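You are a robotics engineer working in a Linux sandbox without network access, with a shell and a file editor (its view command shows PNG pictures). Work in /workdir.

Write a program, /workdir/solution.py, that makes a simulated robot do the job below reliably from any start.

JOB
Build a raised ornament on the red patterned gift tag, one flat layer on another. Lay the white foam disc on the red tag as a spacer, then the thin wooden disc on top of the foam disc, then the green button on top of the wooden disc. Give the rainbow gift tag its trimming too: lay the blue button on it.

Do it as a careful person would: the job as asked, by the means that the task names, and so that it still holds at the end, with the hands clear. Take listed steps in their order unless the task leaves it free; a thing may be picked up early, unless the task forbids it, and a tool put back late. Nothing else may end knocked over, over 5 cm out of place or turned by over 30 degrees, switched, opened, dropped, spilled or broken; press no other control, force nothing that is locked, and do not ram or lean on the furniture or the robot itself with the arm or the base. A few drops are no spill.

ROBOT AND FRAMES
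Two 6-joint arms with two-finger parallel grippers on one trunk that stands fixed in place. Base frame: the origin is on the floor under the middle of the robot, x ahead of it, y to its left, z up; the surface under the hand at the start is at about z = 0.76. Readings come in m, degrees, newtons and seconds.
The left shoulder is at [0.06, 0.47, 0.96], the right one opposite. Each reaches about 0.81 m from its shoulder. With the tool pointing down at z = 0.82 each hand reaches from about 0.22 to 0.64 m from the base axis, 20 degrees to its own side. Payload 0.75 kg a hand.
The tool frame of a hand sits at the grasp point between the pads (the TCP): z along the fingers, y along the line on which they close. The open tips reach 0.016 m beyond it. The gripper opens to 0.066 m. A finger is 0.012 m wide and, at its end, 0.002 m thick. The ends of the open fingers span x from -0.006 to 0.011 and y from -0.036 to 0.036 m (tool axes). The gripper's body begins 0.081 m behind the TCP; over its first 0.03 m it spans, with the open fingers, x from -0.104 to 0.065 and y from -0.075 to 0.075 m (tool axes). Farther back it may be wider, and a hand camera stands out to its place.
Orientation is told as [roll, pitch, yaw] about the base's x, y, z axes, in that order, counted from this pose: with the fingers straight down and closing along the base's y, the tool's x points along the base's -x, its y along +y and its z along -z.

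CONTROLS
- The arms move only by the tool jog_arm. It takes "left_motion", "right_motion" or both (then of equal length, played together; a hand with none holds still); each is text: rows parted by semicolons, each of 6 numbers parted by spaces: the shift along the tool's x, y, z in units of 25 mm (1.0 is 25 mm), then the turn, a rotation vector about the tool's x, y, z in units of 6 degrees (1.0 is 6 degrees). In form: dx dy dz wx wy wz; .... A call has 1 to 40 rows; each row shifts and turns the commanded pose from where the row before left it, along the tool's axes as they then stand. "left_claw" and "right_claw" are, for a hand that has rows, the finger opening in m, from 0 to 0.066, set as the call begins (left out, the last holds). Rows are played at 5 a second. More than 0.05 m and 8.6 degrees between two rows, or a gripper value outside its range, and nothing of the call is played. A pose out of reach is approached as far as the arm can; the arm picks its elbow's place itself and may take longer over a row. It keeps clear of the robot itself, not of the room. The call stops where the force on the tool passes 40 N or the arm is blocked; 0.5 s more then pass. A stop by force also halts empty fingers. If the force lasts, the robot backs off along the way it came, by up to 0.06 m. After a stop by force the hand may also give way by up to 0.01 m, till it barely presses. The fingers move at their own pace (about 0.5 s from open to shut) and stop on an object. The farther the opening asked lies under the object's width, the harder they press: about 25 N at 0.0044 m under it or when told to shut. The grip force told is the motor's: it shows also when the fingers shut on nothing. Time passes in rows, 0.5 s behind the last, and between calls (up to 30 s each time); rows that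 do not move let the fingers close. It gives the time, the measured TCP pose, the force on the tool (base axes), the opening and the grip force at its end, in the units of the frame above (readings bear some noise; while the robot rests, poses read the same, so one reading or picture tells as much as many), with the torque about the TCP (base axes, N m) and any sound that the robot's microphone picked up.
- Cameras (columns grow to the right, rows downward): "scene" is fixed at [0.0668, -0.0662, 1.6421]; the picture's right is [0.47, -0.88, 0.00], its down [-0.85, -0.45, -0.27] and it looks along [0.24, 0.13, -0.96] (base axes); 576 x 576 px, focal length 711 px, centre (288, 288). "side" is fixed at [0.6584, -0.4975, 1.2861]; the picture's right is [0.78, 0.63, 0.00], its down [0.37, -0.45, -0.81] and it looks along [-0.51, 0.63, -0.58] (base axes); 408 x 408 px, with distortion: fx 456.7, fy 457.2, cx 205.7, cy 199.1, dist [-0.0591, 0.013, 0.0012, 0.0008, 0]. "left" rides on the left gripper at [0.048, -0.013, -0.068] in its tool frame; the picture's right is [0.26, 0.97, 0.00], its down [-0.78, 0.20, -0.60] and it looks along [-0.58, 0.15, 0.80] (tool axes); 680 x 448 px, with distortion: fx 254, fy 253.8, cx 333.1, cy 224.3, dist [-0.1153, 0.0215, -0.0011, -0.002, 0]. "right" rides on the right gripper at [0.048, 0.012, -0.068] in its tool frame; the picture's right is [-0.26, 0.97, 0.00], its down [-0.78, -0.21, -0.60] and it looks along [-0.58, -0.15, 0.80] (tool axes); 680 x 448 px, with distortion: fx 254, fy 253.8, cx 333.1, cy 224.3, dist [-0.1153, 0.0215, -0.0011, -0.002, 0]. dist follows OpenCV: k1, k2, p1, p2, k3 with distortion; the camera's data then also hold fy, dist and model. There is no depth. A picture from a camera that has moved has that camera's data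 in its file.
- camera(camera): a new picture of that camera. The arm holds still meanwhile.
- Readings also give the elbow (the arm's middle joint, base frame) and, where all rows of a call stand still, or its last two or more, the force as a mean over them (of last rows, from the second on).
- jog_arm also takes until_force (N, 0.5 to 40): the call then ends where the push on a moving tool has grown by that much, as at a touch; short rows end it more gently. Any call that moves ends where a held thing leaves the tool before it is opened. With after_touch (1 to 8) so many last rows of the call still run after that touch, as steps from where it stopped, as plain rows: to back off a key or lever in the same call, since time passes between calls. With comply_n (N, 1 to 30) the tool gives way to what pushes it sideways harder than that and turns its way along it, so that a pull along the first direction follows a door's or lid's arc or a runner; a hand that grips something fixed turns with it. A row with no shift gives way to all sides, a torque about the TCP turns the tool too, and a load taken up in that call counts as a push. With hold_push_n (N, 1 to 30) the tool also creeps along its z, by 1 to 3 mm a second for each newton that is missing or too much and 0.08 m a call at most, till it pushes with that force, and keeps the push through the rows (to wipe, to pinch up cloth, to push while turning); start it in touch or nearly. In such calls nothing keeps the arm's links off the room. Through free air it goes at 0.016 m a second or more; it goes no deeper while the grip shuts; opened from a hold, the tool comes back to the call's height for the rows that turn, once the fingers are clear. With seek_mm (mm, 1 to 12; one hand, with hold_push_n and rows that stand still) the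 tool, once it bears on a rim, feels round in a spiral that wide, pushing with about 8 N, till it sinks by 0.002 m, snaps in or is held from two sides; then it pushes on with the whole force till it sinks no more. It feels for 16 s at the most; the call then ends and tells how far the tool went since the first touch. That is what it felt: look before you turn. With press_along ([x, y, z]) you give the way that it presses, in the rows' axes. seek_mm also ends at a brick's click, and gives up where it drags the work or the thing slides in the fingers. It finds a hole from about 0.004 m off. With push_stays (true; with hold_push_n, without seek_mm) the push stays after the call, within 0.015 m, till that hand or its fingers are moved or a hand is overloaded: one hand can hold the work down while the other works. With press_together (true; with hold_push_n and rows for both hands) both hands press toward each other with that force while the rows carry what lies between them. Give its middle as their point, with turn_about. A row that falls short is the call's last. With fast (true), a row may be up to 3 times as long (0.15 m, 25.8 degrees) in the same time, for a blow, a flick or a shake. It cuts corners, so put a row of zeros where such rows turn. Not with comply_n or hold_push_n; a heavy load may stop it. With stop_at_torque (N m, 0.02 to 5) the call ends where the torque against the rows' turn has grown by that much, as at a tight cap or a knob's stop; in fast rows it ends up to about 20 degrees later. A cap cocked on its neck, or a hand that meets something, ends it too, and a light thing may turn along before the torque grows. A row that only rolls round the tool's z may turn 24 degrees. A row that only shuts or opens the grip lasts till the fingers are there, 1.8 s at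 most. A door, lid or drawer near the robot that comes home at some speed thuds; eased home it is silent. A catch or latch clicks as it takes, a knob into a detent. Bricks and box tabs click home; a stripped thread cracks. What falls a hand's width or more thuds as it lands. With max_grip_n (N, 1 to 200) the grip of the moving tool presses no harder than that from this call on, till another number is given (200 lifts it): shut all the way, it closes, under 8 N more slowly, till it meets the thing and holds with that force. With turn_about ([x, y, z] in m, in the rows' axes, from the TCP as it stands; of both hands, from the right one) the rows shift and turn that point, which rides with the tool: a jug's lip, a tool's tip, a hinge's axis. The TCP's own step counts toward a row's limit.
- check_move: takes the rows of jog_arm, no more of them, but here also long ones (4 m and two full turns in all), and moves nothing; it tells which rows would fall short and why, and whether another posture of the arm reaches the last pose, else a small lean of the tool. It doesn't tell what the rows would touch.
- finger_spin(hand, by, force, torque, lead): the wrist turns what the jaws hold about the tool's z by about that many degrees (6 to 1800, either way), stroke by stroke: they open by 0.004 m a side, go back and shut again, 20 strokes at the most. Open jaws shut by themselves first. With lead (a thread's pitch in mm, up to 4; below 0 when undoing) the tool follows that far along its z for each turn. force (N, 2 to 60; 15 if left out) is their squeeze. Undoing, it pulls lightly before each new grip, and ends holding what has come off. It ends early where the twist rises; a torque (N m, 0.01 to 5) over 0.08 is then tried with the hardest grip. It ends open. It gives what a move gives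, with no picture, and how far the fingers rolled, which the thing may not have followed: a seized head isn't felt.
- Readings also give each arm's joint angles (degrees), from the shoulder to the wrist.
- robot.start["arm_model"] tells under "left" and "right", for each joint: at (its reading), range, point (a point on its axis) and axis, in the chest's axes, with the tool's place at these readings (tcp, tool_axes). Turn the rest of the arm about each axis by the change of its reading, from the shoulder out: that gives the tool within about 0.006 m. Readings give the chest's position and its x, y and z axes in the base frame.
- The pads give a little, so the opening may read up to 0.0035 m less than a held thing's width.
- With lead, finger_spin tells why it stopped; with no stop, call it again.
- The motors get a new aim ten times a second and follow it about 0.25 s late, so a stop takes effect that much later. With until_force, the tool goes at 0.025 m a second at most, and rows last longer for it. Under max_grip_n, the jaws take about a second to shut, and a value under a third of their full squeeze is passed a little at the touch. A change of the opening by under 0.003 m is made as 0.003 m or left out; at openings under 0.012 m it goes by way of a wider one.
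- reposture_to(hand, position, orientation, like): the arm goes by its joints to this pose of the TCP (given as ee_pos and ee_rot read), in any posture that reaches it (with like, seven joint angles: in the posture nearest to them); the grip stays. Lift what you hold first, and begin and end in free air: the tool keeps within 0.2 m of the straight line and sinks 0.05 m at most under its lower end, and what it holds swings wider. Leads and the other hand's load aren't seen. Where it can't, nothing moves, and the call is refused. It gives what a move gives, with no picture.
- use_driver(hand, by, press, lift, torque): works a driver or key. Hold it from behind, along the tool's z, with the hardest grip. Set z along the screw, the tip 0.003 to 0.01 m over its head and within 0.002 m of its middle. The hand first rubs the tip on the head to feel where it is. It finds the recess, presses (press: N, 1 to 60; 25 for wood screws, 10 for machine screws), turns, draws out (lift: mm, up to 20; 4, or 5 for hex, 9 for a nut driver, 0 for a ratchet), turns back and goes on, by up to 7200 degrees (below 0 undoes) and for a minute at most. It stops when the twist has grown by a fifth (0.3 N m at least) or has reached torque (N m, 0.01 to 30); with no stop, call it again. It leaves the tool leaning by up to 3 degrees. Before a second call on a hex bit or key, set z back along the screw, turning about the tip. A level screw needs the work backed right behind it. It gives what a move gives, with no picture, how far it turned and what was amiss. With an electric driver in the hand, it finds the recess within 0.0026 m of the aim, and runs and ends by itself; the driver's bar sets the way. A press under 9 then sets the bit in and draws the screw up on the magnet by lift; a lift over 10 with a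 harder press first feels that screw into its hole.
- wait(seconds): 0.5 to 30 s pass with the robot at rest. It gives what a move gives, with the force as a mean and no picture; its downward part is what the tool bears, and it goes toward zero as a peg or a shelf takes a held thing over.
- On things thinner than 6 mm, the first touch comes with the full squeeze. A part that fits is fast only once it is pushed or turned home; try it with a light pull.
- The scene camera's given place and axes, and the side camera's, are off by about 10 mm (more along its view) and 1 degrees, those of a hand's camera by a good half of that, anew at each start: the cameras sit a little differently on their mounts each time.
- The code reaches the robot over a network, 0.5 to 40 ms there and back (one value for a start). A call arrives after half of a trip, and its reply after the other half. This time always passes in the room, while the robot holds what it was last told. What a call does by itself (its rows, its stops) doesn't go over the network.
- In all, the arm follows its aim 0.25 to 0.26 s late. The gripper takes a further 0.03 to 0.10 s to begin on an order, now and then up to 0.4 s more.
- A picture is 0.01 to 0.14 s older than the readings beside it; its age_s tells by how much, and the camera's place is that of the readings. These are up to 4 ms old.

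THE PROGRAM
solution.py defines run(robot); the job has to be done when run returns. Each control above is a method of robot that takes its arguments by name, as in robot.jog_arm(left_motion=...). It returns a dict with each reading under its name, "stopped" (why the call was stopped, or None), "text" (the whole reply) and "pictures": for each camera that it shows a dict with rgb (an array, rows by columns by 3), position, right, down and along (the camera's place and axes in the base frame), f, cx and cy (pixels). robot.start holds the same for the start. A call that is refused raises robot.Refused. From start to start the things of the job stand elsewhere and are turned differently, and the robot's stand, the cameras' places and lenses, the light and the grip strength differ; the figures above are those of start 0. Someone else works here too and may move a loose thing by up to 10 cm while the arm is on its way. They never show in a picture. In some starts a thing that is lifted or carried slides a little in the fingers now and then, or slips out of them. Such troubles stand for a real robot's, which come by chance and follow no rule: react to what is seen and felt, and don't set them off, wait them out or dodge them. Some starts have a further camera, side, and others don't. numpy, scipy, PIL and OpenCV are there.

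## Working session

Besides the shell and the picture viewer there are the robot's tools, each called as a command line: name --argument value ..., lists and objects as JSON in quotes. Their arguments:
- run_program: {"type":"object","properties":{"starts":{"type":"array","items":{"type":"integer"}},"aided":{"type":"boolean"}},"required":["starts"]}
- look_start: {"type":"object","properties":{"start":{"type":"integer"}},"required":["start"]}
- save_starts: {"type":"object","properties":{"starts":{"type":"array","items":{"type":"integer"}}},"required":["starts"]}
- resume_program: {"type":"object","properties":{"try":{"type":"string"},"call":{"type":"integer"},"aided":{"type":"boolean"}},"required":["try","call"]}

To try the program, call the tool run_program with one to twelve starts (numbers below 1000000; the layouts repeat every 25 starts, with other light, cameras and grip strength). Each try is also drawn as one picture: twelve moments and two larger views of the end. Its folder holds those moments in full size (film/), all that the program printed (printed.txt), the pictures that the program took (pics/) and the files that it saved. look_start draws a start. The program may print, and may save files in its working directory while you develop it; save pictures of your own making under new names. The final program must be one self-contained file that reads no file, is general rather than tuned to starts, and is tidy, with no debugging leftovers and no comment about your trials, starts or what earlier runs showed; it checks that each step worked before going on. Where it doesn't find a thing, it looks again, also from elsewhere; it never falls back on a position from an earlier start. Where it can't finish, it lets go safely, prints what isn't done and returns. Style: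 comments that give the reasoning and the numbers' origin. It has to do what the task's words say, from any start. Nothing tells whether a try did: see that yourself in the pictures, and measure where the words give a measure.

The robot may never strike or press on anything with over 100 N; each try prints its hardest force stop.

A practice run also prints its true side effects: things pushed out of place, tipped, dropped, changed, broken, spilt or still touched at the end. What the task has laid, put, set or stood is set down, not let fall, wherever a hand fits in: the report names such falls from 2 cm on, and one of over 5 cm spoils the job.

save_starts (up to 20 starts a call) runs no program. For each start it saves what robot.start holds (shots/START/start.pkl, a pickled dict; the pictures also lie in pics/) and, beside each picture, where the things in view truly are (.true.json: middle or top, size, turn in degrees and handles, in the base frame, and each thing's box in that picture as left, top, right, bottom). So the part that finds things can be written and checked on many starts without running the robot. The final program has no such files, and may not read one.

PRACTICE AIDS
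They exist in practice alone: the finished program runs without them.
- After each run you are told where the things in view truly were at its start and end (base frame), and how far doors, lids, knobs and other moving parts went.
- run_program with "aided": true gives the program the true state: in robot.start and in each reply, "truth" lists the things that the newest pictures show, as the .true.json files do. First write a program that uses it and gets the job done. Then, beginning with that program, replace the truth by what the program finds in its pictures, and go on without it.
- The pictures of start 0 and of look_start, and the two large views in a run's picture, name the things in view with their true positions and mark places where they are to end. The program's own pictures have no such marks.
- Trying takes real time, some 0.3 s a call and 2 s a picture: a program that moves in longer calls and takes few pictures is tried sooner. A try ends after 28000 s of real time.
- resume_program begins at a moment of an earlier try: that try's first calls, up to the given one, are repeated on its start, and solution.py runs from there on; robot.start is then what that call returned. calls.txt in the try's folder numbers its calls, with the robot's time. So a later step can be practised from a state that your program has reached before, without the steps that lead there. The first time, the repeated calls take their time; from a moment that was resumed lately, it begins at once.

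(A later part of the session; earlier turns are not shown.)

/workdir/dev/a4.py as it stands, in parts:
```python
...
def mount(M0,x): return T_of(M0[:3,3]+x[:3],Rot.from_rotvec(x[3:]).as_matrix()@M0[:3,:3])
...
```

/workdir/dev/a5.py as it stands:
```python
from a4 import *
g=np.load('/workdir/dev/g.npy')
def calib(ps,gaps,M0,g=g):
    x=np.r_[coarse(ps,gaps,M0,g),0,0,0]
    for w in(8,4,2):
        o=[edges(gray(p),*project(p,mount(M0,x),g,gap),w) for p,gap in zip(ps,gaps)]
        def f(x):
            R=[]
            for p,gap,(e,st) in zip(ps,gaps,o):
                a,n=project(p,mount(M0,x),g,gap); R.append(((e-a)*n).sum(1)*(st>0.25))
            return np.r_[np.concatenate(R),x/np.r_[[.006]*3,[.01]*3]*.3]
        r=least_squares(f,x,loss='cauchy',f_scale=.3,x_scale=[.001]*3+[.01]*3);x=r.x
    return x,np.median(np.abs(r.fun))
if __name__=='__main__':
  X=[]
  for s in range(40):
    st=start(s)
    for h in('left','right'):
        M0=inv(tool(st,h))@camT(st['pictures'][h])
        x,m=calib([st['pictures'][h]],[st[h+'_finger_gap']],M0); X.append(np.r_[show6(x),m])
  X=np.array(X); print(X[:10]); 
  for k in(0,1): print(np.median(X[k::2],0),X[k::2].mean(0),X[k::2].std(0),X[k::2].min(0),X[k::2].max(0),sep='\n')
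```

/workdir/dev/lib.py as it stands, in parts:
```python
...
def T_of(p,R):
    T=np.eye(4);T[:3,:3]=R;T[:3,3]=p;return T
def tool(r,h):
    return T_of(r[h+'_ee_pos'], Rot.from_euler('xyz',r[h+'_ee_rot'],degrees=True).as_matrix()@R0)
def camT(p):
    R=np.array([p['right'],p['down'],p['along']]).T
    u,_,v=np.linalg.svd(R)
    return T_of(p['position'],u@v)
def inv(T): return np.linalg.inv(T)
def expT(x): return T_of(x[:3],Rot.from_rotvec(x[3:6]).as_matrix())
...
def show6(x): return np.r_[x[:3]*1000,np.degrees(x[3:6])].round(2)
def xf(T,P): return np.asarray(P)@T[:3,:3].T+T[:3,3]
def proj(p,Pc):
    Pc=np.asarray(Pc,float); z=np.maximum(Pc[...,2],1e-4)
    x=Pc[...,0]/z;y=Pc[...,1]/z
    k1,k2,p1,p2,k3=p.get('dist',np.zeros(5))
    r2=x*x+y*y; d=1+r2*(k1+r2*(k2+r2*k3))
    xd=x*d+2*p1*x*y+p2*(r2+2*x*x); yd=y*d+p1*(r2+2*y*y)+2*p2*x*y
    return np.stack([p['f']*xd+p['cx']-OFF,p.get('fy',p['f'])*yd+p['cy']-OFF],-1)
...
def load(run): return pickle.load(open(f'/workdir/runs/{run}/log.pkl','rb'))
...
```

View /workdir/dev/h0.png

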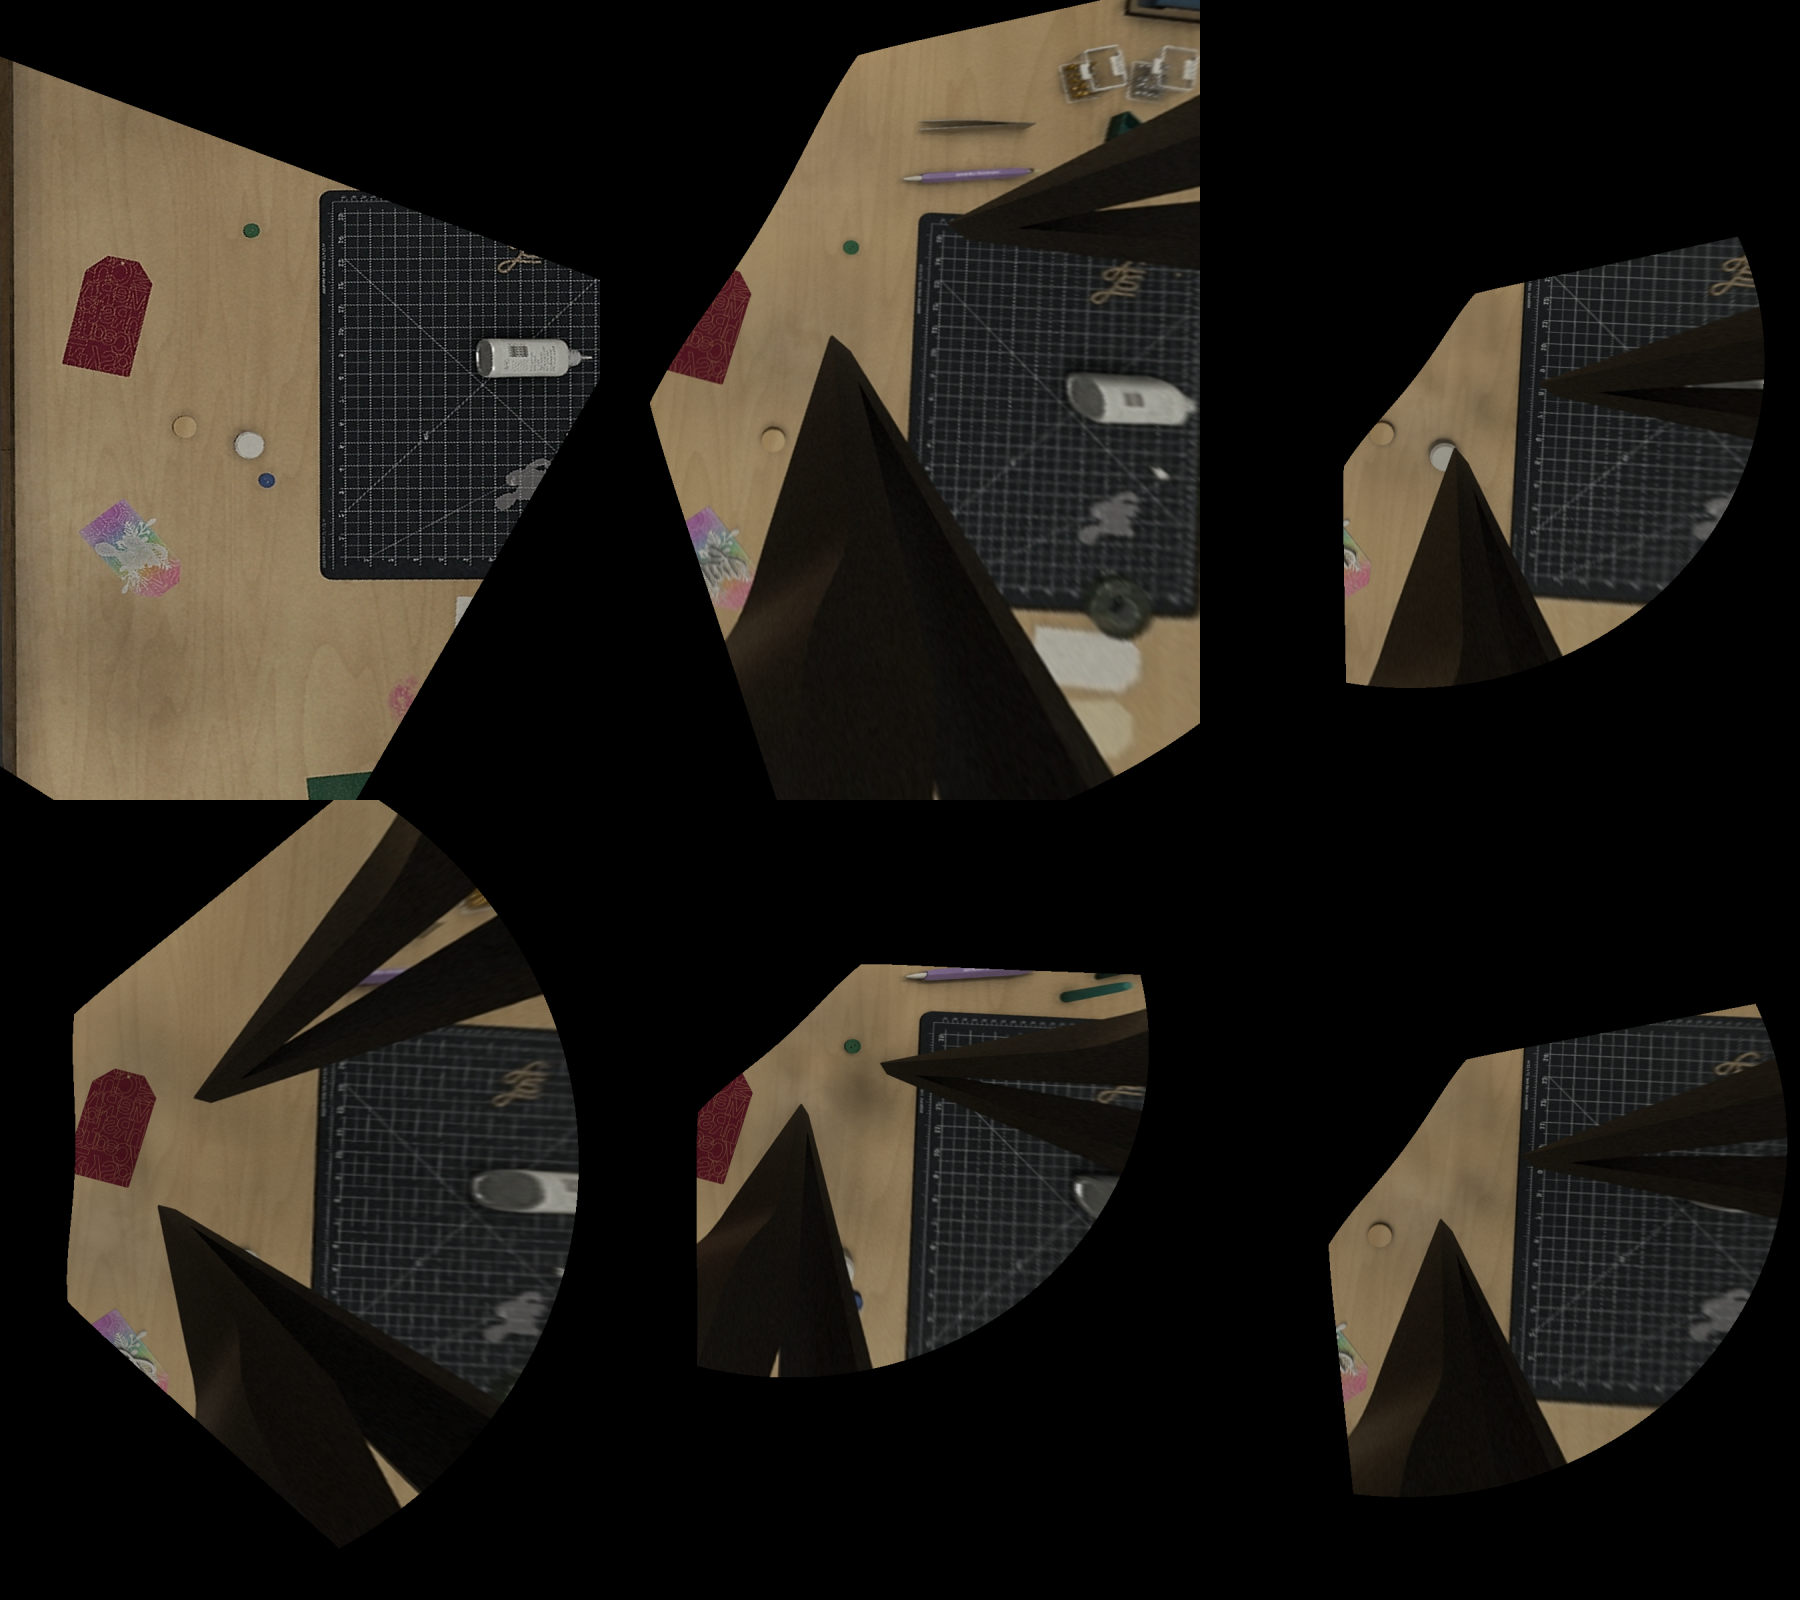

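```bash
cd /workdir/dev; cat > b2.py <<'E'
from a5 import *
import sys
class Grid:
    def __init__(s,res,x0=.19,x1=.85,y0=-.45,y1=.45):
        s.res=res;s.x0=x0;s.y0=y0
        gx,gy=np.meshgrid(np.arange(x0,x1,res),np.arange(y0,y1,res)); s.P=np.stack([gx,gy,np.full_like(gx,.76)],-1).astype(np.float32)
def fingermask(p,M,gap):
    m=np.ones(p['rgb'].shape[:2],np.uint8)
    xa,xb,za,zb,t,fdx,fdy,ndx,ndy,y0=g
    for s in(-1,1):
        pts=[]
        for d in np.linspace(0,.07,15):
            bul=max(0,d-.03)*.9
            pts+=[[xb+fdx*d,gap/2+fdy*d,za-d],[xa+ndx*d,gap/2+fdy*d,za-d],[xa+ndx*d+bul*.3,gap/2+t+ndy*d+bul,za-d],[xb+fdx*d,gap/2+t+ndy*d+bul,za-d]]
        Pc=xf(inv(M),np.array(pts)*[1,s,1]); 
        n=Pc[:,:2]/np.maximum(Pc[:,2:],.004)
        k=len(n)//4
        for i in range(k-1):
            q=n[4*i:4*i+8]; r=np.linalg.norm(q,axis=1,keepdims=True); q=q*np.minimum(1,2.3/r)
            uv=proj(p,np.c_[q,np.ones(8)])
            cv2.fillConvexPoly(m,cv2.convexHull(np.int32(uv)),0)
    return cv2.erode(m,np.ones((9,9)))
def ortho(e,T,G):
    p=e['pic']
    Pc=xf(inv(T).astype(np.float32),G.P)
    uv=proj(p,Pc).astype(np.float32)
    dist=np.linalg.norm(Pc,axis=-1)
    ok=(Pc[...,2]>0.02)&(np.hypot(Pc[...,0],Pc[...,1])<2.2*Pc[...,2])&((T[2,3]-.76)/dist>.3)
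    ok&=cv2.remap(e['mask'],uv[...,0],uv[...,1],cv2.INTER_NEAREST)>0
    pix=np.median(dist[ok]) /p['f'] if ok.any() else 1
    src=e['gray'] if G.res<pix else cv2.GaussianBlur(e['gray'],(0,0),.45*G.res/pix)
    return cv2.remap(src,uv[...,0],uv[...,1],cv2.INTER_LINEAR),ok
def band(im,ok,s1,s2):
    w=ok.astype(np.float32)
    nb=lambda a,s:cv2.GaussianBlur(a*w,(0,0),s)/(cv2.GaussianBlur(w,(0,0),s)+1e-6)
    b=nb(im,s1)-nb(im,s2)
    b=b/np.sqrt(nb(b*b,s2*1.5)+.02**2)
    return b*w,cv2.erode(ok.astype(np.uint8),np.ones((int(s2*2)|1,)*2))>0
def align(e,T,refs,levels,verbose=False):
    for lv in levels:
        G,rb,rok=refs[lv]
        for it in range(6):
            b,ok=band(*ortho(e,T,G),1,3.5)
            ok&=rok
            if ok.sum()<200: return T,0,None
            gy,gx=np.gradient((b+rb)/2)
            P=G.P[ok].astype(float); d=P-T[:3,3]
            # motion of the seen point when the camera moves by (t,w)
            J=np.zeros((len(P),6))
            gr=np.c_[gx[ok],gy[ok]]/G.res; g3=np.c_[gr,-(gr*d[:,:2]).sum(1)/d[:,2]]
            J=np.c_[g3,np.cross(d,g3)]
            r=(b-rb)[ok]
            bl=lambda a:cv2.GaussianBlur(a,(0,0),6)
            ncc=(bl(b*rb)/np.sqrt(bl(b*b)*bl(rb*rb)+1e-6))[ok]
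            w=np.clip(ncc,.05,1)**2/(1+(r/1.)**2)
            H=(J*w[:,None]).T@J
            x=np.linalg.solve(H+np.diag(1/np.r_[[.01]*3,[.05]*3]**2)*20,J.T@(w*r))
            T=T_of(T[:3,3]+x[:3],Rot.from_rotvec(x[3:]).as_matrix()@T[:3,:3])
            if verbose: print(lv,show6(x),ncc.mean())
    return T,ncc.mean(),np.sqrt(np.diag(np.linalg.inv(H/20)))
def shift(e,T,ref):
    G,rb,rok=ref
    b,ok=band(*ortho(e,T,G),1,3.5); b=b*ok;k=12
    c=cv2.matchTemplate(np.pad(rb*rok,k).astype(np.float32),b.astype(np.float32),cv2.TM_CCORR)
    iy,ix=np.unravel_index(c.argmax(),c.shape)
    return T_of([(ix-k)*G.res,(iy-k)*G.res,0],np.eye(3))@T
def prep(e,mounts):
    e['gray']=np.log(e['pic']['rgb'].astype(np.float32)[...,1]+25)
    if e['h']=='scene':
        e['mask']=np.ones(e['gray'].shape,np.uint8)
    else: e['mask']=fingermask(e['pic'],mounts[e['h']][1],e['r'][e['h']+'_finger_gap'])
    e['mask'][[0,1,-1,-2]]=0;e['mask'][:,[0,1,-1,-2]]=0
if __name__=='__main__':
  run=sys.argv[1]; L=load(run)
  E=[e for e in L if 'pic' in e and e['tag'] in('scene','pose')]
  mounts={}
  for h in('left','right'):
    es=[e for e in L if 'pic' in e and e['h']==h and e['tag']=='gap'][:5]
    M0=np.mean([inv(tool(e['r'],h))@camT(e['pic']) for e in L if 'pic' in e and e['h']==h],0)
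    u,_,v=np.linalg.svd(M0[:3,:3]);M0[:3,:3]=u@v
    x,m=calib([e['pic'] for e in es],[e['r'][h+'_finger_gap'] for e in es],M0); mounts[h]=(M0,mount(M0,x))
  for e in E:
    e['T0']=camT(e['pic'])
    if e['h']!='scene': e['T0']=e['T0']@inv(mounts[e['h']][0])@mounts[e['h']][1]
    prep(e,mounts)
  # scene pose from the true boxes
  sc=E[0]; p=sc['pic']
  tr=[t for t in sc['truth'] if t['name'] in("spare dauber foam","wooden disc","green button","blue button") and 'box' in t] if isinstance(sc['truth'],list) else [t for t in sc['truth']['things'] if t['name'] in("spare dauber foam","wooden disc","green button","blue button")]
  print(tr[:1])
  tj=json.load(open(f"/workdir/shots/{run.split('start')[1]}/pics/000_scene.true.json"))['things']
  tr=[t for t in tj if t['name'] in("spare dauber foam","wooden disc","green button","blue button") and 'box' in t]
  P=np.array([t['centre'] for t in tr]);uv=np.array([[(t['box'][0]+t['box'][2])/2,(t['box'][1]+t['box'][3])/2] for t in tr])-.5
  r=least_squares(lambda x:np.r_[(proj(p,xf(inv(mount(sc['T0'],x)),P))-uv).ravel()/.5,x/np.r_[[.01]*3,[.017]*3]],np.zeros(6));print(show6(r.x),r.fun)
  sc['T']=mount(sc['T0'],r.x)
  refs={}
  for res in(.004,.002,.0012):
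    G=Grid(res);refs[res]=(G,*band(*ortho(sc,sc['T'],G),1,3.5))
  for e in E[1:]:
    T=shift(e,e['T0'],refs[.004])
    e['T'],e['q'],sd=align(e,T,refs,(.004,.002,.0012))
    M=mounts[e['h']][1]; A=e['T0']@inv(M);B=e['T']@inv(M)
    print(e['h'],A[:3,3],e['r'][e['h']+'_ee_rot'],'err',show6(np.r_[B[:3,3]-A[:3,3],Rot.from_matrix(B[:3,:3]@A[:3,:3].T).as_rotvec()]),round(float(e['q']),2),show6(sd)[2:] if sd is not None else None,flush=True)
  pickle.dump((E,mounts),open(f'/workdir/dev/al_{run}.pkl','wb'))
E
time python b2.py 004_start0
```

```text
[]
[  8.09   3.83 -20.32   0.43  -0.02   0.38] [ 0.0558  0.4113  0.0523  0.0661 -0.4458 -0.323   0.3598 -0.1671  0.8086  0.3835 -2.0321  0.4388 -0.0158  0.3855]
right [ 0.4199 -0.1553  0.9046] [0.1, -0.5, 43.9] err [ 1.52 -0.36  0.05 -0.86  0.16 -3.23] 0.7 [0.21 0.03 0.03 0.03]
right [ 0.4564 -0.      0.8234] [-0.1, -15.7, 49.9] err [ 2.31 -0.32 -1.95 -0.11  0.71 -2.92] 0.71 [0.23 0.04 0.05 0.06]
right [0.4573 0.0028 0.8269] [-0.1, -16.4, 49.9] err [ 2.5  -0.34 -2.4  -0.07  0.7  -2.89] 0.71 [0.22 0.04 0.05 0.06]
right [ 0.3323 -0.0413  0.8469] [-1.2, 0.5, 16.4] err [ 1.98 -0.9  -0.51 -0.74  0.03 -3.09] 0.68 [0.21 0.03 0.03 0.03]
right [ 0.4214 -0.132   0.8089] [-0.3, -0.8, 60.5] err [ 1.75 -0.87 -0.38 -0.77  0.39 -3.12] 0.69 [0.2  0.05 0.06 0.06]
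right [ 0.4221 -0.1327  0.8087] [-0.3, -0.8, 60.5] err [ 1.87 -0.77 -0.21 -0.79  0.39 -3.12] 0.69 [0.2  0.05 0.06 0.06]
right [ 0.4472 -0.0243  0.8242] [-0.1, -8.7, 49.3] err [ 2.72 -0.62 -2.17 -0.38  0.36 -3.01] 0.71 [0.21 0.04 0.05 0.06]
right [ 0.3218 -0.0877  0.7891] [-0.5, 1.2, 44.6] err [ 1.23 -0.47 -0.37 -0.78 -0.13 -3.02] 0.6 [0.32 0.1  0.08 0.13]
right [ 0.3243 -0.0824  0.8084] [-0.1, -0.9, 44.6] err [ 1.7  -0.77 -0.24 -0.67  0.3  -3.1 ] 0.63 [0.31 0.07 0.06 0.05]
right [ 0.4377 -0.078   0.8642] [0.2, -0.3, -2.1] err [ 2.43 -0.97 -1.71 -0.73  0.01 -3.16] 0.63 [0.31 0.08 0.05 0.06]
right [0.4632 0.0096 0.9031] [-0.2, -19.5, 50.1] err [ 1.68 -0.58 -1.65  0.07  0.77 -2.89] 0.74 [0.19 0.03 0.04 0.03]
right [0.4651 0.0124 0.9077] [-0.2, -20.4, 50.1] err [ 1.75 -0.5  -1.57  0.13  0.78 -2.86] 0.73 [0.19 0.03 0.04 0.03]
right [ 0.3433 -0.1056  0.8103] [0.4, 1.4, 71.8] err [ 1.29 -0.36 -0.02 -0.79  0.26 -3.11] 0.62 [0.24 0.04 0.06 0.06]
right [0.4537 0.009  0.8635] [-0.1, -17.4, 51.0] err [ 2.07 -0.42 -1.79 -0.04  0.74 -2.92] 0.74 [0.18 0.03 0.04 0.04]
right [0.4556 0.0111 0.8686] [-0.1, -17.9, 50.9] err [ 2.03 -0.43 -1.82 -0.02  0.73 -2.91] 0.74 [0.19 0.03 0.04 0.04]
right [ 0.392  -0.1929  0.852 ] [0.5, 0.3, 69.5] err [ 1.08 -0.52 -0.08 -0.88  0.26 -3.18] 0.63 [0.22 0.03 0.04 0.04]
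right [ 0.404  -0.1245  0.8233] [0.1, -0.7, 36.5] err [ 1.78 -0.67 -0.55 -0.79  0.29 -3.1 ] 0.68 [0.25 0.04 0.05 0.05]
right [ 0.4065 -0.1212  0.8284] [0.2, -0.8, 36.5] err [ 1.72 -0.89 -0.82 -0.77  0.25 -3.1 ] 0.67 [0.25 0.04 0.04 0.05]
right [ 0.4604 -0.0155  0.8034] [-0.2, -13.4, 48.7] err [ 2.5  -0.33 -2.22 -0.19  0.63 -2.95] 0.7 [0.29 0.05 0.08 0.09]
right [ 0.4533 -0.0656  0.8397] [-0.1, -0.2, 46.0] err [ 2.31 -0.38 -1.85 -0.73 -0.01 -3.13] 0.68 [0.22 0.04 0.05 0.05]
right [ 0.4578 -0.0618  0.8565] [-0.1, -2.0, 46.0] err [ 2.16 -0.37 -1.93 -0.68  0.03 -3.18] 0.69 [0.23 0.04 0.05 0.04]
right [ 0.3675 -0.0219  0.8451] [0.7, 1.2, 96.7] err [ 0.6  -0.38 -0.54 -0.8  -0.06 -3.15] 0.64 [0.15 0.03 0.04 0.03]
right [ 0.3552 -0.0825  0.8097] [-0.6, 1.4, 35.1] err [ 1.9  -0.65 -0.5  -0.86  0.18 -3.09] 0.67 [0.28 0.04 0.06 0.04]
right [ 0.3596 -0.0787  0.8289] [0.1, -0.7, 35.0] err [ 1.65 -0.71 -0.35 -0.79  0.22 -3.13] 0.68 [0.26 0.03 0.05 0.04]
left [0.4638 0.1427 0.8236] [-0.2, -0.3, 2.3] err [ 2.59  8.42 -0.47  1.06  3.51 -2.68] 0.73 [0.33 0.08 0.07 0.05]
left [0.4678 0.1712 0.8448] [0.4, 1.1, -14.9] err [ 2.22  7.47 -0.56  0.9   3.58 -2.68] 0.64 [0.28 0.05 0.07 0.05]
left [0.4692 0.1699 0.8625] [-0.1, -0.3, -14.9] err [ 2.28  7.78 -0.65  0.97  3.46 -2.71] 0.64 [0.29 0.05 0.07 0.04]
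left [0.3834 0.1933 0.891 ] [0.5, 1.3, -15.9] err [ 1.86  8.29 -0.17  1.06  3.59 -2.62] 0.67 [0.25 0.04 0.05 0.03]
left [ 0.3605 -0.0341  0.8235] [0.3, -7.9, -59.4] err [ 5.4  10.13 -0.16  2.3   2.84 -2.92] 0.64 [0.2  0.04 0.05 0.05]
left [ 0.3618 -0.0363  0.8268] [0.3, -8.3, -59.4] err [ 5.36  9.9  -0.    2.34  2.82 -2.95] 0.66 [0.2  0.04 0.05 0.05]
left [0.3252 0.1163 0.7897] [0.7, 1.3, -36.3] err [ 3.33  8.98  0.77  1.8   3.06 -2.42] 0.53 [0.46 0.11 0.13 0.16]
left [0.4486 0.0496 0.9034] [0.2, -3.8, -47.1] err [ 4.13  9.4   0.14  1.57  3.39 -3.23] 0.74 [0.13 0.04 0.03 0.03]
left [0.4504 0.048  0.9075] [0.2, -4.2, -47.1] err [ 4.02  9.47 -0.05  1.59  3.37 -3.26] 0.73 [0.13 0.04 0.03 0.03]
left [0.4203 0.0783 0.7911] [0.6, 0.9, -18.5] err [ 3.33  9.94 -3.58  2.02  0.97 -1.97] 0.33 [0.71 0.18 0.19 0.16]
left [0.4422 0.0149 0.9017] [0.3, -9.8, -49.7] err [ 4.7   9.71 -1.71  1.95  2.85 -3.18] 0.76 [0.18 0.04 0.04 0.03]
left [0.4426 0.0134 0.9051] [0.2, -10.2, -50.1] err [ 4.73  9.57 -1.35  1.93  2.75 -3.2 ] 0.75 [0.19 0.04 0.04 0.03]
left [0.324  0.0911 0.8879] [1.3, 0.9, -11.6] err [ 3.96 10.26  0.98  1.78  3.37 -2.72] 0.71 [0.15 0.03 0.02 0.02]
left [0.4604 0.1031 0.8241] [-0.1, -0.2, -13.4] err [ 0.73  7.61 -5.01  2.15  0.22 -2.63] 0.23 [0.65 0.17 0.17 0.14]
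left [0.4628 0.1013 0.8284] [-0.3, -0.6, -13.4] err [ 2.33 18.05 -8.    1.96 -0.08 -1.41] 0.21 [0.79 0.19 0.16 0.14]
left [0.445  0.069  0.8038] [0.1, -0.1, -63.9] err [ 4.11  8.37 -0.79  1.41  3.35 -2.94] 0.69 [0.26 0.05 0.07 0.06]
left [0.4495 0.1471 0.8461] [-1.1, 1.3, -83.2] err [-3.28  5.54  2.88  1.13  1.69 -2.79] 0.29 [0.34 0.07 0.08 0.05]
left [0.4533 0.1445 0.8643] [0.3, -0.3, -83.1] err [ 2.25  7.47  0.44  1.23  3.57 -2.83] 0.64 [0.17 0.03 0.04 0.03]
left [0.459  0.0506 0.8234] [0.2, -5.8, -46.7] err [ -2.01 -42.9    3.05   3.6    1.44  -1.59] 0.19 [0.81 0.16 0.19 0.15]
left [0.303 0.015 0.784] [0.5, 1.8, -63.8] err [ 4.53  9.76  1.24  2.22  2.77 -2.67] 0.63 [0.4  0.1  0.12 0.13]
left [0.3069 0.0075 0.8073] [0.6, -0.8, -63.8] err [ 4.51 10.29  1.22  2.33  2.69 -2.74] 0.61 [0.31 0.07 0.08 0.09]
left [0.3601 0.1644 0.7902] [0.5, 1.4, -37.7] err [ 2.79  8.46  1.14  1.42  3.61 -2.26] 0.56 [0.39 0.09 0.11 0.1 ]
left [0.455  0.134  0.8047] [0.2, -0.3, -55.1] err [-1.45 10.56 -0.84 -0.46  0.09 -4.31] 0.23 [0.78 0.19 0.23 0.18]
left [0.4575 0.1327 0.8081] [0.2, -0.6, -55.1] err [-1.88 10.51 -0.17 -0.52  0.15 -4.31] 0.23 [0.74 0.18 0.19 0.17]
real	0m24.790s
user	0m29.725s
sys	0m1.753s
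```

```bash
cd /workdir/dev; (python b2.py 004_start2 > /dev/null; python b2.py 004_start4 >/dev/null); cat > kin.py <<'E'
from lib import *
IDX=[0,1,3,4,5,6]
class Kin:
    def __init__(s,st,h):
        m=st['arm_model'][h]
        s.at=np.radians(m['at'])[IDX]; s.ax=np.array(m['axis'])[IDX]; s.ax/=np.linalg.norm(s.ax,axis=1)[:,None]
        s.pt=np.array(m['point'])[IDX]+st['chest position']
        R=np.array(m['tool_axes']).T;u,_,v=np.linalg.svd(R)
        s.T0=T_of(np.array(m['tcp'])+st['chest position'],u@v)
    def fk(s,q,jac=False):
        T=np.eye(4);A=[];P=[]
        for a,p,d in zip(s.ax,s.pt,q-s.at):
            A.append(T[:3,:3]@a);P.append(xf(T,p))
            R=cv2.Rodrigues(a*d)[0]; T=T@T_of(p-R@p,R)
        T=T@s.T0
        if not jac: return T
        A=np.array(A);P=np.array(P)
        return T,np.r_[np.cross(A,T[:3,3]-P).T,A.T],A,P
    def ik(s,T,q):
        for _ in range(20):
            Tq,J,_,_=s.fk(q,True)
            e=np.r_[T[:3,3]-Tq[:3,3],Rot.from_matrix(T[:3,:3]@Tq[:3,:3].T).as_rotvec()]
            q=q+np.linalg.solve(J.T@J+1e-7*np.eye(6),J.T@e)
        return q
def joints(r,h): return np.radians(r[h+'_joint angles'])[IDX]
def diff(B,A): return np.r_[B[:3,3]-A[:3,3],Rot.from_matrix(B[:3,:3]@A[:3,:3].T).as_rotvec()]
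E
cat > b3.py <<'E'
from kin import *
for run in('004_start0','004_start2','004_start4'):
  L=load(run);st=L[0]['r']
  E,mounts=pickle.load(open(f'al_{run}.pkl','rb'))
  for h in('right','left'):
    K=Kin(st,h);M=mounts[h][1]
    D=np.array([show6(diff(K.fk(joints(e['r'],h)),tool(e['r'],h))) for e in L if e['tag']=='move' and e['h']==h])
    print(run,h,'fk err',D.mean(0),D.std(0))
    es=[e for e in E if e['h']==h and e['q']>.5]
    qs=[K.ik(e['T0']@inv(M),joints(e['r'],h)) for e in es]
    qt=[K.ik(e['T']@inv(M),q) for e,q in zip(es,qs)]
    qc=[K.ik(T_of(*e['cmd']),q) for e,q in zip(es,qs)]
    if run=='004_start0':
      for a,b,c in list(zip(qs,qt,qc))[:14]: print('  q',np.degrees(a).round(1),'true-read',np.degrees(b-a).round(2),'cmd-read',np.degrees(c-a).round(2))
    def f(x,full=False):
        R=np.array([diff(mount_(e['T']@inv(M),x[6:12]),K.fk(q+x[:6])@expT(x[12:18])) for e,q in zip(es,qs)])
        if full: return R
        return np.r_[(R/np.r_[[.0004]*3,[.002]*3]).ravel(),x[:6]/.05,x[6:12]/np.r_[[.003]*3,[.005]*3],x[12:]/np.r_[[.001]*3,[.005]*3]]
    def mount_(T,x): return T_of([.4,0,.76],np.eye(3))@expT(x)@T_of([-.4,0,-.76],np.eye(3))@T
    r=least_squares(f,np.zeros(18),loss='soft_l1');print('  n',len(es),np.degrees(r.x[:6]).round(2),show6(r.x[6:12]),show6(r.x[12:]),'res',show6(f(r.x,True).std(0)))
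E
python b3.py
```

```text
004_start0 right fk err [-0.19   -0.1283  0.02    0.0089 -0.0029 -0.0026] [0.2684 0.2705 0.361  0.0502 0.0474 0.0514]
  q [41.1 27.6 80.7  0.1 71.2 -2.8] true-read [ 0.08  0.64 -1.08 -0.58  1.15  3.48] cmd-read [ 0.27  0.83 -0.47 -0.09  0.18  0.33]
  q [49.9 51.8 54.3 -0.1 58.2  0. ] true-read [-0.09  0.94 -1.54 -0.35  1.16  3.03] cmd-read [ 0.23  0.41 -0.08  0.12 -0.48 -0.05]
  q [50.  51.7 53.8 -0.1 58.1  0.1] true-read [-0.1   0.98 -1.53 -0.35  1.07  3.  ] cmd-read [ 0.13  0.47  0.38  0.11 -0.34 -0.19]
  q [57.8 38.5 73.2 -0.5 69.4 41.5] true-read [-0.13  0.57 -0.93 -0.31  1.03  3.06] cmd-read [ 0.08 -1.7   0.42  0.55  0.15  0.08]
  q [ 43.1  38.2  81.8  -0.1  59.1 -17.4] true-read [-0.08  0.66 -1.16 -0.36  1.34  3.21] cmd-read [-0.22  0.73  0.59  0.11 -0.46 -0.2 ]
  q [ 43.   38.3  81.8  -0.1  59.1 -17.5] true-read [-0.08  0.67 -1.23 -0.38  1.4   3.23] cmd-read [-0.11  0.7   0.59  0.09 -0.43 -0.06]
  q [49.  51.2 54.2  0.  65.9 -0.3] true-read [-0.1   0.99 -1.53 -0.44  1.08  3.06] cmd-read [ 0.19  0.36  0.12 -0.01 -0.35  0.23]
  q [55.7 36.4 89.8 -0.3 55.1 11.2] true-read [ 0.04  0.42 -0.7  -0.55  0.88  3.38] cmd-read [ 0.35 -1.68  0.65  0.3  -0.26  0.3 ]
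  q [55.8 34.1 89.8 -0.3 55.3 11.3] true-read [-0.16  0.48 -0.85 -0.18  1.11  3.04] cmd-read [ 0.25  0.71  0.62  0.28 -0.47  0.22]
  q [46.1 44.1 59.3 -0.1 76.2 48.2] true-read [-0.07  0.82 -1.19 -0.52  0.92  3.2 ] cmd-read [-0.02  0.66 -0.41  0.11  0.1   0.33]
  q [50.  47.5 47.8 -0.2 65.3  0. ] true-read [-0.04  0.71 -1.11 -0.37  0.86  3.04] cmd-read [ 0.21  0.71 -0.73  0.23 -0.05 -0.06]
  q [50.  47.6 46.9 -0.2 65.2 -0. ] true-read [-0.05  0.72 -1.14 -0.35  0.85  3.02] cmd-read [ 0.18  0.62  0.12  0.23  0.04 -0.05]
  q [ 52.2  33.9  89.6  -0.1  57.9 -19.6] true-read [-0.08  0.54 -0.98 -0.2   1.24  3.15] cmd-read [ 0.27 -1.53  0.61  0.12 -0.5  -0.18]
  q [50.6 49.2 51.8  0.  61.7 -0.5] true-read [-0.07  0.84 -1.35 -0.36  1.02  3.05] cmd-read [ 0.05  0.51 -0.3  -0.03 -0.13  0.44]
  n 24 [-0.09  0.06  0.01 -0.34  0.13  3.13] [-0.14  0.04  0.8   0.44 -0.22 -0.01] [-0.69  0.13  0.12 -0.06 -0.02  0.02] res [0.46 0.26 0.4  0.08 0.12 0.07]
004_start0 left fk err [-0.028  -0.0726 -0.0091 -0.0017  0.0051  0.0169] [0.2769 0.2215 0.2749 0.0458 0.0417 0.0493]
  q [39.  41.7 72.  -0.1 65.9 41.3] true-read [-1.39  1.84 -3.31  1.32  4.94 -4.54] cmd-read [ 0.18  0.7  -0.59  0.08  0.24  0.13]
  q [36.2 38.2 74.3  0.  68.7 21.2] true-read [-1.29  1.99 -3.42  1.2   4.92 -4.37] cmd-read [ 0.03 -1.8   0.13 -0.01  0.53 -0.24]
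  q [36.2 36.2 74.3  0.  69.2 21.2] true-read [-1.31  1.92 -3.28  1.17  4.79 -4.38] cmd-read [ 0.01  0.22  0.12 -0.02  0.05 -0.25]
  q [40.5 20.4 95.3  0.1 65.8 24.4] true-read [-1.61  1.47 -2.17  1.31  4.2  -4.74] cmd-read [ 0.25 -1.5   0.45 -0.08 -0.36  0.06]
  q [59.3 51.  54.6 -0.3 66.5 -0. ] true-read [-1.55  1.62 -3.36  1.78  5.24 -4.9 ] cmd-read [ 0.21  0.46 -0.19  0.31 -0.22 -0.02]
  q [59.3 51.1 53.9 -0.3 66.7 -0.1] true-read [-1.53  1.71 -3.58  1.78  5.39 -4.88] cmd-read [ 0.21  0.4   0.53  0.32 -0.44  0.01]
  q [53.2 33.2 95.9 -0.3 52.4 17.1] true-read [-1.57  0.93 -1.82  1.35  4.2  -4.82] cmd-read [-0.05 -1.49  0.3   0.35 -0.23  0.3 ]
  q [47.3 46.9 46.6 -0.2 82.7  0.2] true-read [-1.49  2.85 -5.45  1.55  6.12 -4.72] cmd-read [-0.03  0.36 -0.03  0.25 -0.31 -0.28]
  q [47.3 47.2 45.4 -0.2 83.3  0.2] true-read [-1.48  2.91 -5.56  1.55  6.16 -4.72] cmd-read [-0.    0.09  1.24  0.24 -0.92 -0.27]
  q [50.1 47.4 46.6 -0.4 76.3  0.4] true-read [-1.48  2.51 -4.72  1.56  5.57 -4.74] cmd-read [ 0.04  0.05  0.25  0.41 -0.4  -0.49]
  q [50.1 47.4 46.  -0.2 76.6 -0. ] true-read [-1.45  2.5  -4.77  1.52  5.57 -4.71] cmd-read [ 0.03  0.05  0.84  0.22 -0.65 -0.01]
  q [55.3 27.  85.1 -0.3 69.5 43.8] true-read [-1.78  1.06 -1.84  1.51  4.23 -5.03] cmd-read [ 0.14 -1.98  0.8   0.36 -0.36  0.1 ]
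  q [ 46.2  51.4  57.5  -0.1  71.  -17.7] true-read [-1.37  2.33 -4.33  1.33  5.41 -4.67] cmd-read [ 0.31  0.6  -0.43  0.09 -0.03 -0.22]
  q [ 39.6  36.7  73.   -0.1  70.  -43.5] true-read [-1.28  1.94 -3.53  1.23  5.18 -4.46] cmd-read [-0.02  0.29  0.34  0.06 -0.26 -0.36]
  n 17 [-0.68 -0.45  0.01  1.07  3.28 -3.55] [-6.62  0.04  3.66 -0.08 -0.61  0.27] [-0.75  0.32  0.37 -0.04  0.12  0.02] res [0.46 0.17 0.44 0.05 0.14 0.1 ]
004_start2 right fk err [-0.2069  0.1071  0.07    0.0029 -0.0031 -0.01  ] [0.3073 0.2606 0.3241 0.0516 0.0505 0.0548]
  n 20 [ 1.09  0.24 -0.42 -3.78  1.17  2.23] [-1.61 -2.73  0.87 -0.03 -0.5  -0.02] [-0.99 -0.03 -0.01 -0.04  0.2   0.02] res [1.35 1.03 0.67 0.43 0.66 0.07]
004_start2 left fk err [-0.1146 -0.0014  0.0946 -0.0109  0.0117  0.0034] [0.2693 0.1998 0.2866 0.0434 0.0489 0.0606]
  n 12 [ 0.19  0.23 -0.35 -0.66  0.23  1.84] [ 0.13 -0.03 -0.76  0.15 -0.23 -0.  ] [-1.33 -0.57  0.27 -0.05  0.34 -0.02] res [0.49 0.39 0.75 0.11 0.29 0.1 ]
004_start4 right fk err [-0.1311 -0.012   0.0471  0.0094  0.0077  0.0074] [0.2753 0.2361 0.3286 0.0499 0.0577 0.0511]
  n 20 [-1.41  0.2  -0.2   4.66 -0.08 -1.67] [-0.16  4.94 -1.56 -0.3  -0.04 -0.17] [-0.94 -0.04  0.13  0.24  0.41 -0.01] res [0.36 0.3  0.22 0.16 0.17 0.11]
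004_start4 left fk err [-0.0831 -0.0226 -0.0486  0.01    0.0017  0.0126] [0.3043 0.2416 0.3053 0.0489 0.039  0.0551]
  n 19 [ 0.13 -0.4   0.21 -0.45  0.43 -2.  ] [-1.36  1.37  2.14 -0.13 -0.66  0.02] [-0.01  0.28  0.31 -0.13 -0.16  0.02] res [0.31 0.63 0.28 0.14 0.17 0.09]
```

```bash
cd /workdir; cat > solution.py <<'E'
import numpy as np, pickle, cv2
from scipy.spatial.transform import Rotation as Rot
np.set_printoptions(precision=2,suppress=True,linewidth=170)
R0=np.diag([-1.,1,-1])
def T_of(p,R):
    T=np.eye(4);T[:3,:3]=R;T[:3,3]=p;return T
def tool(r,h): return T_of(r[h+'_ee_pos'], Rot.from_euler('xyz',r[h+'_ee_rot'],degrees=True).as_matrix()@R0)
def xf(T,P): return np.asarray(P)@T[:3,:3].T+T[:3,3]
E
sed -n '2,$p' dev/kin.py >> solution.py; cat >> solution.py <<'E'
def ori(yaw,tilt=0):
    return Rot.from_euler('z',yaw,degrees=True).as_matrix()@Rot.from_euler('y',-tilt,degrees=True).as_matrix()@R0
def run(robot):
    h='right';K=Kin(robot.start,h)
    S={'cmd':tool(robot.start,h)}
    def rep(tag,r):
        q=K.ik(tool(r,h),joints(r,h)); qc=K.ik(S['cmd'],q)
        print(tag,r['t'],np.array(r[h+'_ee_pos'])*1000,r[h+'_ee_rot'],'c-r',np.degrees(qc-q),'F',r[h+'_wrist_force'],r['stopped'])
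        S['r']=r
        return r
    def move(p,R,tag='move',step=.025,**kw):
        p=np.array(p);p0,Ra=S['cmd'][:3,3],S['cmd'][:3,:3]
        rv=Rot.from_matrix(Ra.T@R).as_rotvec()
        n=int(max(1,np.ceil(np.linalg.norm(p-p0)/step),np.ceil(np.degrees(np.linalg.norm(rv))/7)))
        rows=[]
        for i in range(n):
            Ri=Ra@Rot.from_rotvec(rv*i/n).as_matrix()
            rows.append(' '.join('%.5f'%v for v in np.r_[Ri.T@(p-p0)/n/0.025,np.degrees(rv)/n/6]))
        r=robot.jog_arm(right_motion=';'.join(rows),**kw)
        S['cmd']=T_of(p,R)
        return rep(tag,r)
    R=ori(50)
    move([.33,-.22,.83],R,right_claw=.03)
    for t in(.5,.5,1,2,4,8,16): rep('wait',robot.wait(seconds=t))
    move([.33,-.22,.87],R)
    for t in(.5,.5,1,2,4,8,16): rep('wait',robot.wait(seconds=t))
    move([.33,-.22,.79],R)
    for z in np.arange(.787,.75,-.003): move([.33,-.22,z],R,'dn%.3f'%z)
    move([.33,-.22,.82],R)
    r=move([.33,-.22,.74],R,'until',until_force=10); print(r['text'].split('left_ee')[0]);print(r['text'][-300:])
    move([.33,-.22,.74],R,'zero')
    move([.33,-.22,.80],R,'up60')
    r=robot.reposture_to(hand=h,position=[.33,-.22,.84],orientation=[0,0,50]);S['cmd']=T_of([.33,-.22,.84],R);rep('repost',r)
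    move([.33,-.22,.84],R,'zero')
    move([.33,-.22,.88],R,'up')
    move([.33,-.22,.84],R,'dn')
    print(robot.check_move(right_motion='0 0 2 0 0 0;-16 0 0 0 0 0')['text'])
    print(robot.check_move(right_motion='0 0 2 0 0 0;0 8 0 0 0 0'))
E
```

```text
(no output)
```

run_program --starts '[0]'

```text
start 0: the program ran to its end; ended at 96 s after 40 calls; force stops 1, the hardest at 50 N; side effects: none; picture: runs/005_start0/film.png
truly, at the start (base frame, m): spare dauber foam middle [0.439, 0.065, 0.763], turned 106.0 degrees; red gift tag middle [0.298, -0.08, 0.76], turned -168.0 degrees; wooden disc middle [0.374, 0.045, 0.762], turned 102.0 degrees; green button middle [0.443, -0.172, 0.761], turned 140.0 degrees; blue button middle [0.458, 0.105, 0.761], turned 61.0 degrees; rainbow gift tag middle [0.324, 0.184, 0.761], turned -41.0 degrees; gem picker pen middle [0.561, -0.26, 0.765], turned 83.0 degrees; tweezer leg middle [0.571, -0.313, 0.764], turned to -0.0 degrees (shut 0.0, open 5.0); steel tweezers middle [0.562, -0.318, 0.764], turned 177.0 degrees; glue cap middle [0.665, -0.24, 0.77], turned -90.0 degrees; craft mat middle [0.665, 0.0, 0.761], turned -90.0 degrees; gold glitter word middle [0.72, -0.15, 0.763], turned -90.0 degrees; green blank tag middle [0.555, 0.462, 0.76], turned -96.0 degrees; craft glue bottle middle [0.724, -0.03, 0.774], turned -90.0 degrees; white blank tag middle [0.705, 0.268, 0.76], turned -87.0 degrees; gold gem box lid middle [0.673, -0.375, 0.776], turned to -0.0 degrees (shut 0.0, open 150.0)
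truly, at the end (base frame, m): spare dauber foam middle [0.439, 0.065, 0.763], turned 106.0 degrees; red gift tag middle [0.298, -0.08, 0.76], turned -168.0 degrees; wooden disc middle [0.374, 0.045, 0.762], turned 102.0 degrees; green button middle [0.443, -0.172, 0.761], turned 140.0 degrees; blue button middle [0.458, 0.105, 0.761], turned 61.0 degrees; rainbow gift tag middle [0.324, 0.184, 0.761], turned -41.0 degrees; tweezer leg middle [0.571, -0.313, 0.764], turned to -0.0 degrees (shut 0.0, open 5.0); steel tweezers middle [0.562, -0.318, 0.764], turned 177.0 degrees; gold gem box lid middle [0.673, -0.375, 0.776], turned to -0.0 degrees (shut 0.0, open 150.0); gold gem box middle [0.675, -0.375, 0.768], turned -104.0 degrees; green blank tag middle [0.555, 0.462, 0.76], turned -96.0 degrees; gold glitter word middle [0.72, -0.15, 0.763], turned -90.0 degrees; craft mat middle [0.665, 0.0, 0.761], turned -90.0 degrees; white blank tag middle [0.705, 0.268, 0.76], turned -87.0 degrees; clear mounting tape middle [0.726, 0.199, 0.765], turned -90.0 degrees; cream blank tag middle [0.7, 0.342, 0.76], turned -94.0 degrees
truly, parts that move: tweezer leg turns from 0 (shut) to 5 (open) degrees: -0 at the start, -0 to -0 on the way, -0 at the end; gold gem box lid turns from 0 (shut) to 150 (open) degrees: -0 at the start, -0 to -0 on the way, -0 at the end
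 0.57] F [-1.7, -1.6, 31.3] None
dn0.757 84.3 [ 334.4 -215.7  776.5] [-0.1, -1.2, 50.6] c-r [ 0.01  2.75  0.55 -0.1  -2.09  0.69] F [-3.1, -4.0, 38.7] None
dn0.754 85.1 [ 334.2 -215.6  776.7] [0.0, -1.2, 50.9] c-r [ 0.03  3.25  0.53 -0.27 -2.6   1.15] F [1.9, 1.0, 4.9] stopped in row 1 (right hand): the force on the tool passed its limit at 50 N (the readings are from after the stop); the commanded pose is now the measured one
dn0.751 85.9 [ 334.2 -215.6  776.8] [0.0, -1.2, 50.9] c-r [ 0.03  3.74  0.52 -0.27 -3.07  1.15] F [1.0, 1.2, 9.0] None
move 87.0 [ 328.3 -221.   831.8] [0.2, 0.1, 50.8] c-r [ 0.03  1.75  0.15 -0.24 -2.03  1.  ] F [-2.3, -2.0, -9.8] None
until 90.9 [ 336.7 -213.4  776.7] [0.0, -2.1, 50.9] c-r [ 0.11  5.44  0.47 -0.49 -3.83  1.4 ] F [1.4, 1.4, 3.1] stopped in row 4 (right hand): the force on the tool changed by as much as was asked; the commanded pose now lies on the row's line, as far along as the tool got
t: 90.9

ition: [-0.0, -0.0001, 0.9599]
chest axes: [[1.0, 0.0, 0.0001], [0.0, 1.0, 0.0], [-0.0001, 0.0, 1.0]]
stops so far: 1, the hardest at 50 N
stopped in row 4 (right hand): the force on the tool changed by as much as was asked; the commanded pose now lies on the row's line, as far along as the tool got
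zero 91.6 [ 336.6 -213.4  776.7] [0.1, -2.1, 50.9] c-r [ 0.16  5.45  0.46 -0.66 -3.85  1.57] F [0.8, 1.4, 2.6] None
up60 92.8 [ 330.5 -219.1  825.8] [0.3, -0.6, 50.9] c-r [ 0.16  3.64  0.65 -0.52 -3.74  1.42] F [-1.9, -1.7, -8.1] None
repost 93.5 [ 326.7 -224.3  827.8] [0.2, 1.6, 50.0] c-r [ 0.14 -1.59 -0.51  0.01  0.5   0.13] F [0.9, -0.6, -6.4] None
zero 94.3 [ 326.4 -224.5  828. ] [0.2, 1.8, 49.9] c-r [ 0.12 -1.62 -0.43  0.04  0.24 -0.01] F [1.1, -0.2, -6.3] None
up 95.2 [ 325.4 -225.2  862.9] [0.3, 2.5, 49.8] c-r [ 0.1  -2.16 -0.78  0.01  0.42 -0.11] F [-1.4, -2.3, -9.1] None
dn 96.2 [ 330.5 -220.   840.6] [0.0, 0.2, 49.8] c-r [ 0.04 -0.08  0.28  0.03 -0.4  -0.18] F [2.7, 2.3, 6.5] None
right hand would fall short: row 2 (row 2: joint 2 at its end (1 is at the shoulder); short by 0.166 m and 0.0 degrees; no clear posture reaches the last pose from here)
{'stopped': None, 'text': "right hand would fall short: row 2 (row 2: the arm would meet the robot's body; short by 0.064 m and 0.0 degrees; no clear posture reaches the last pose from here)", 'right hand would fall short': "row 2 (row 2: the arm would meet the robot's body; short by 0.064 m and 0.0 degrees; no clear posture reaches the last pose from here)", 'pictures': {}}
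```

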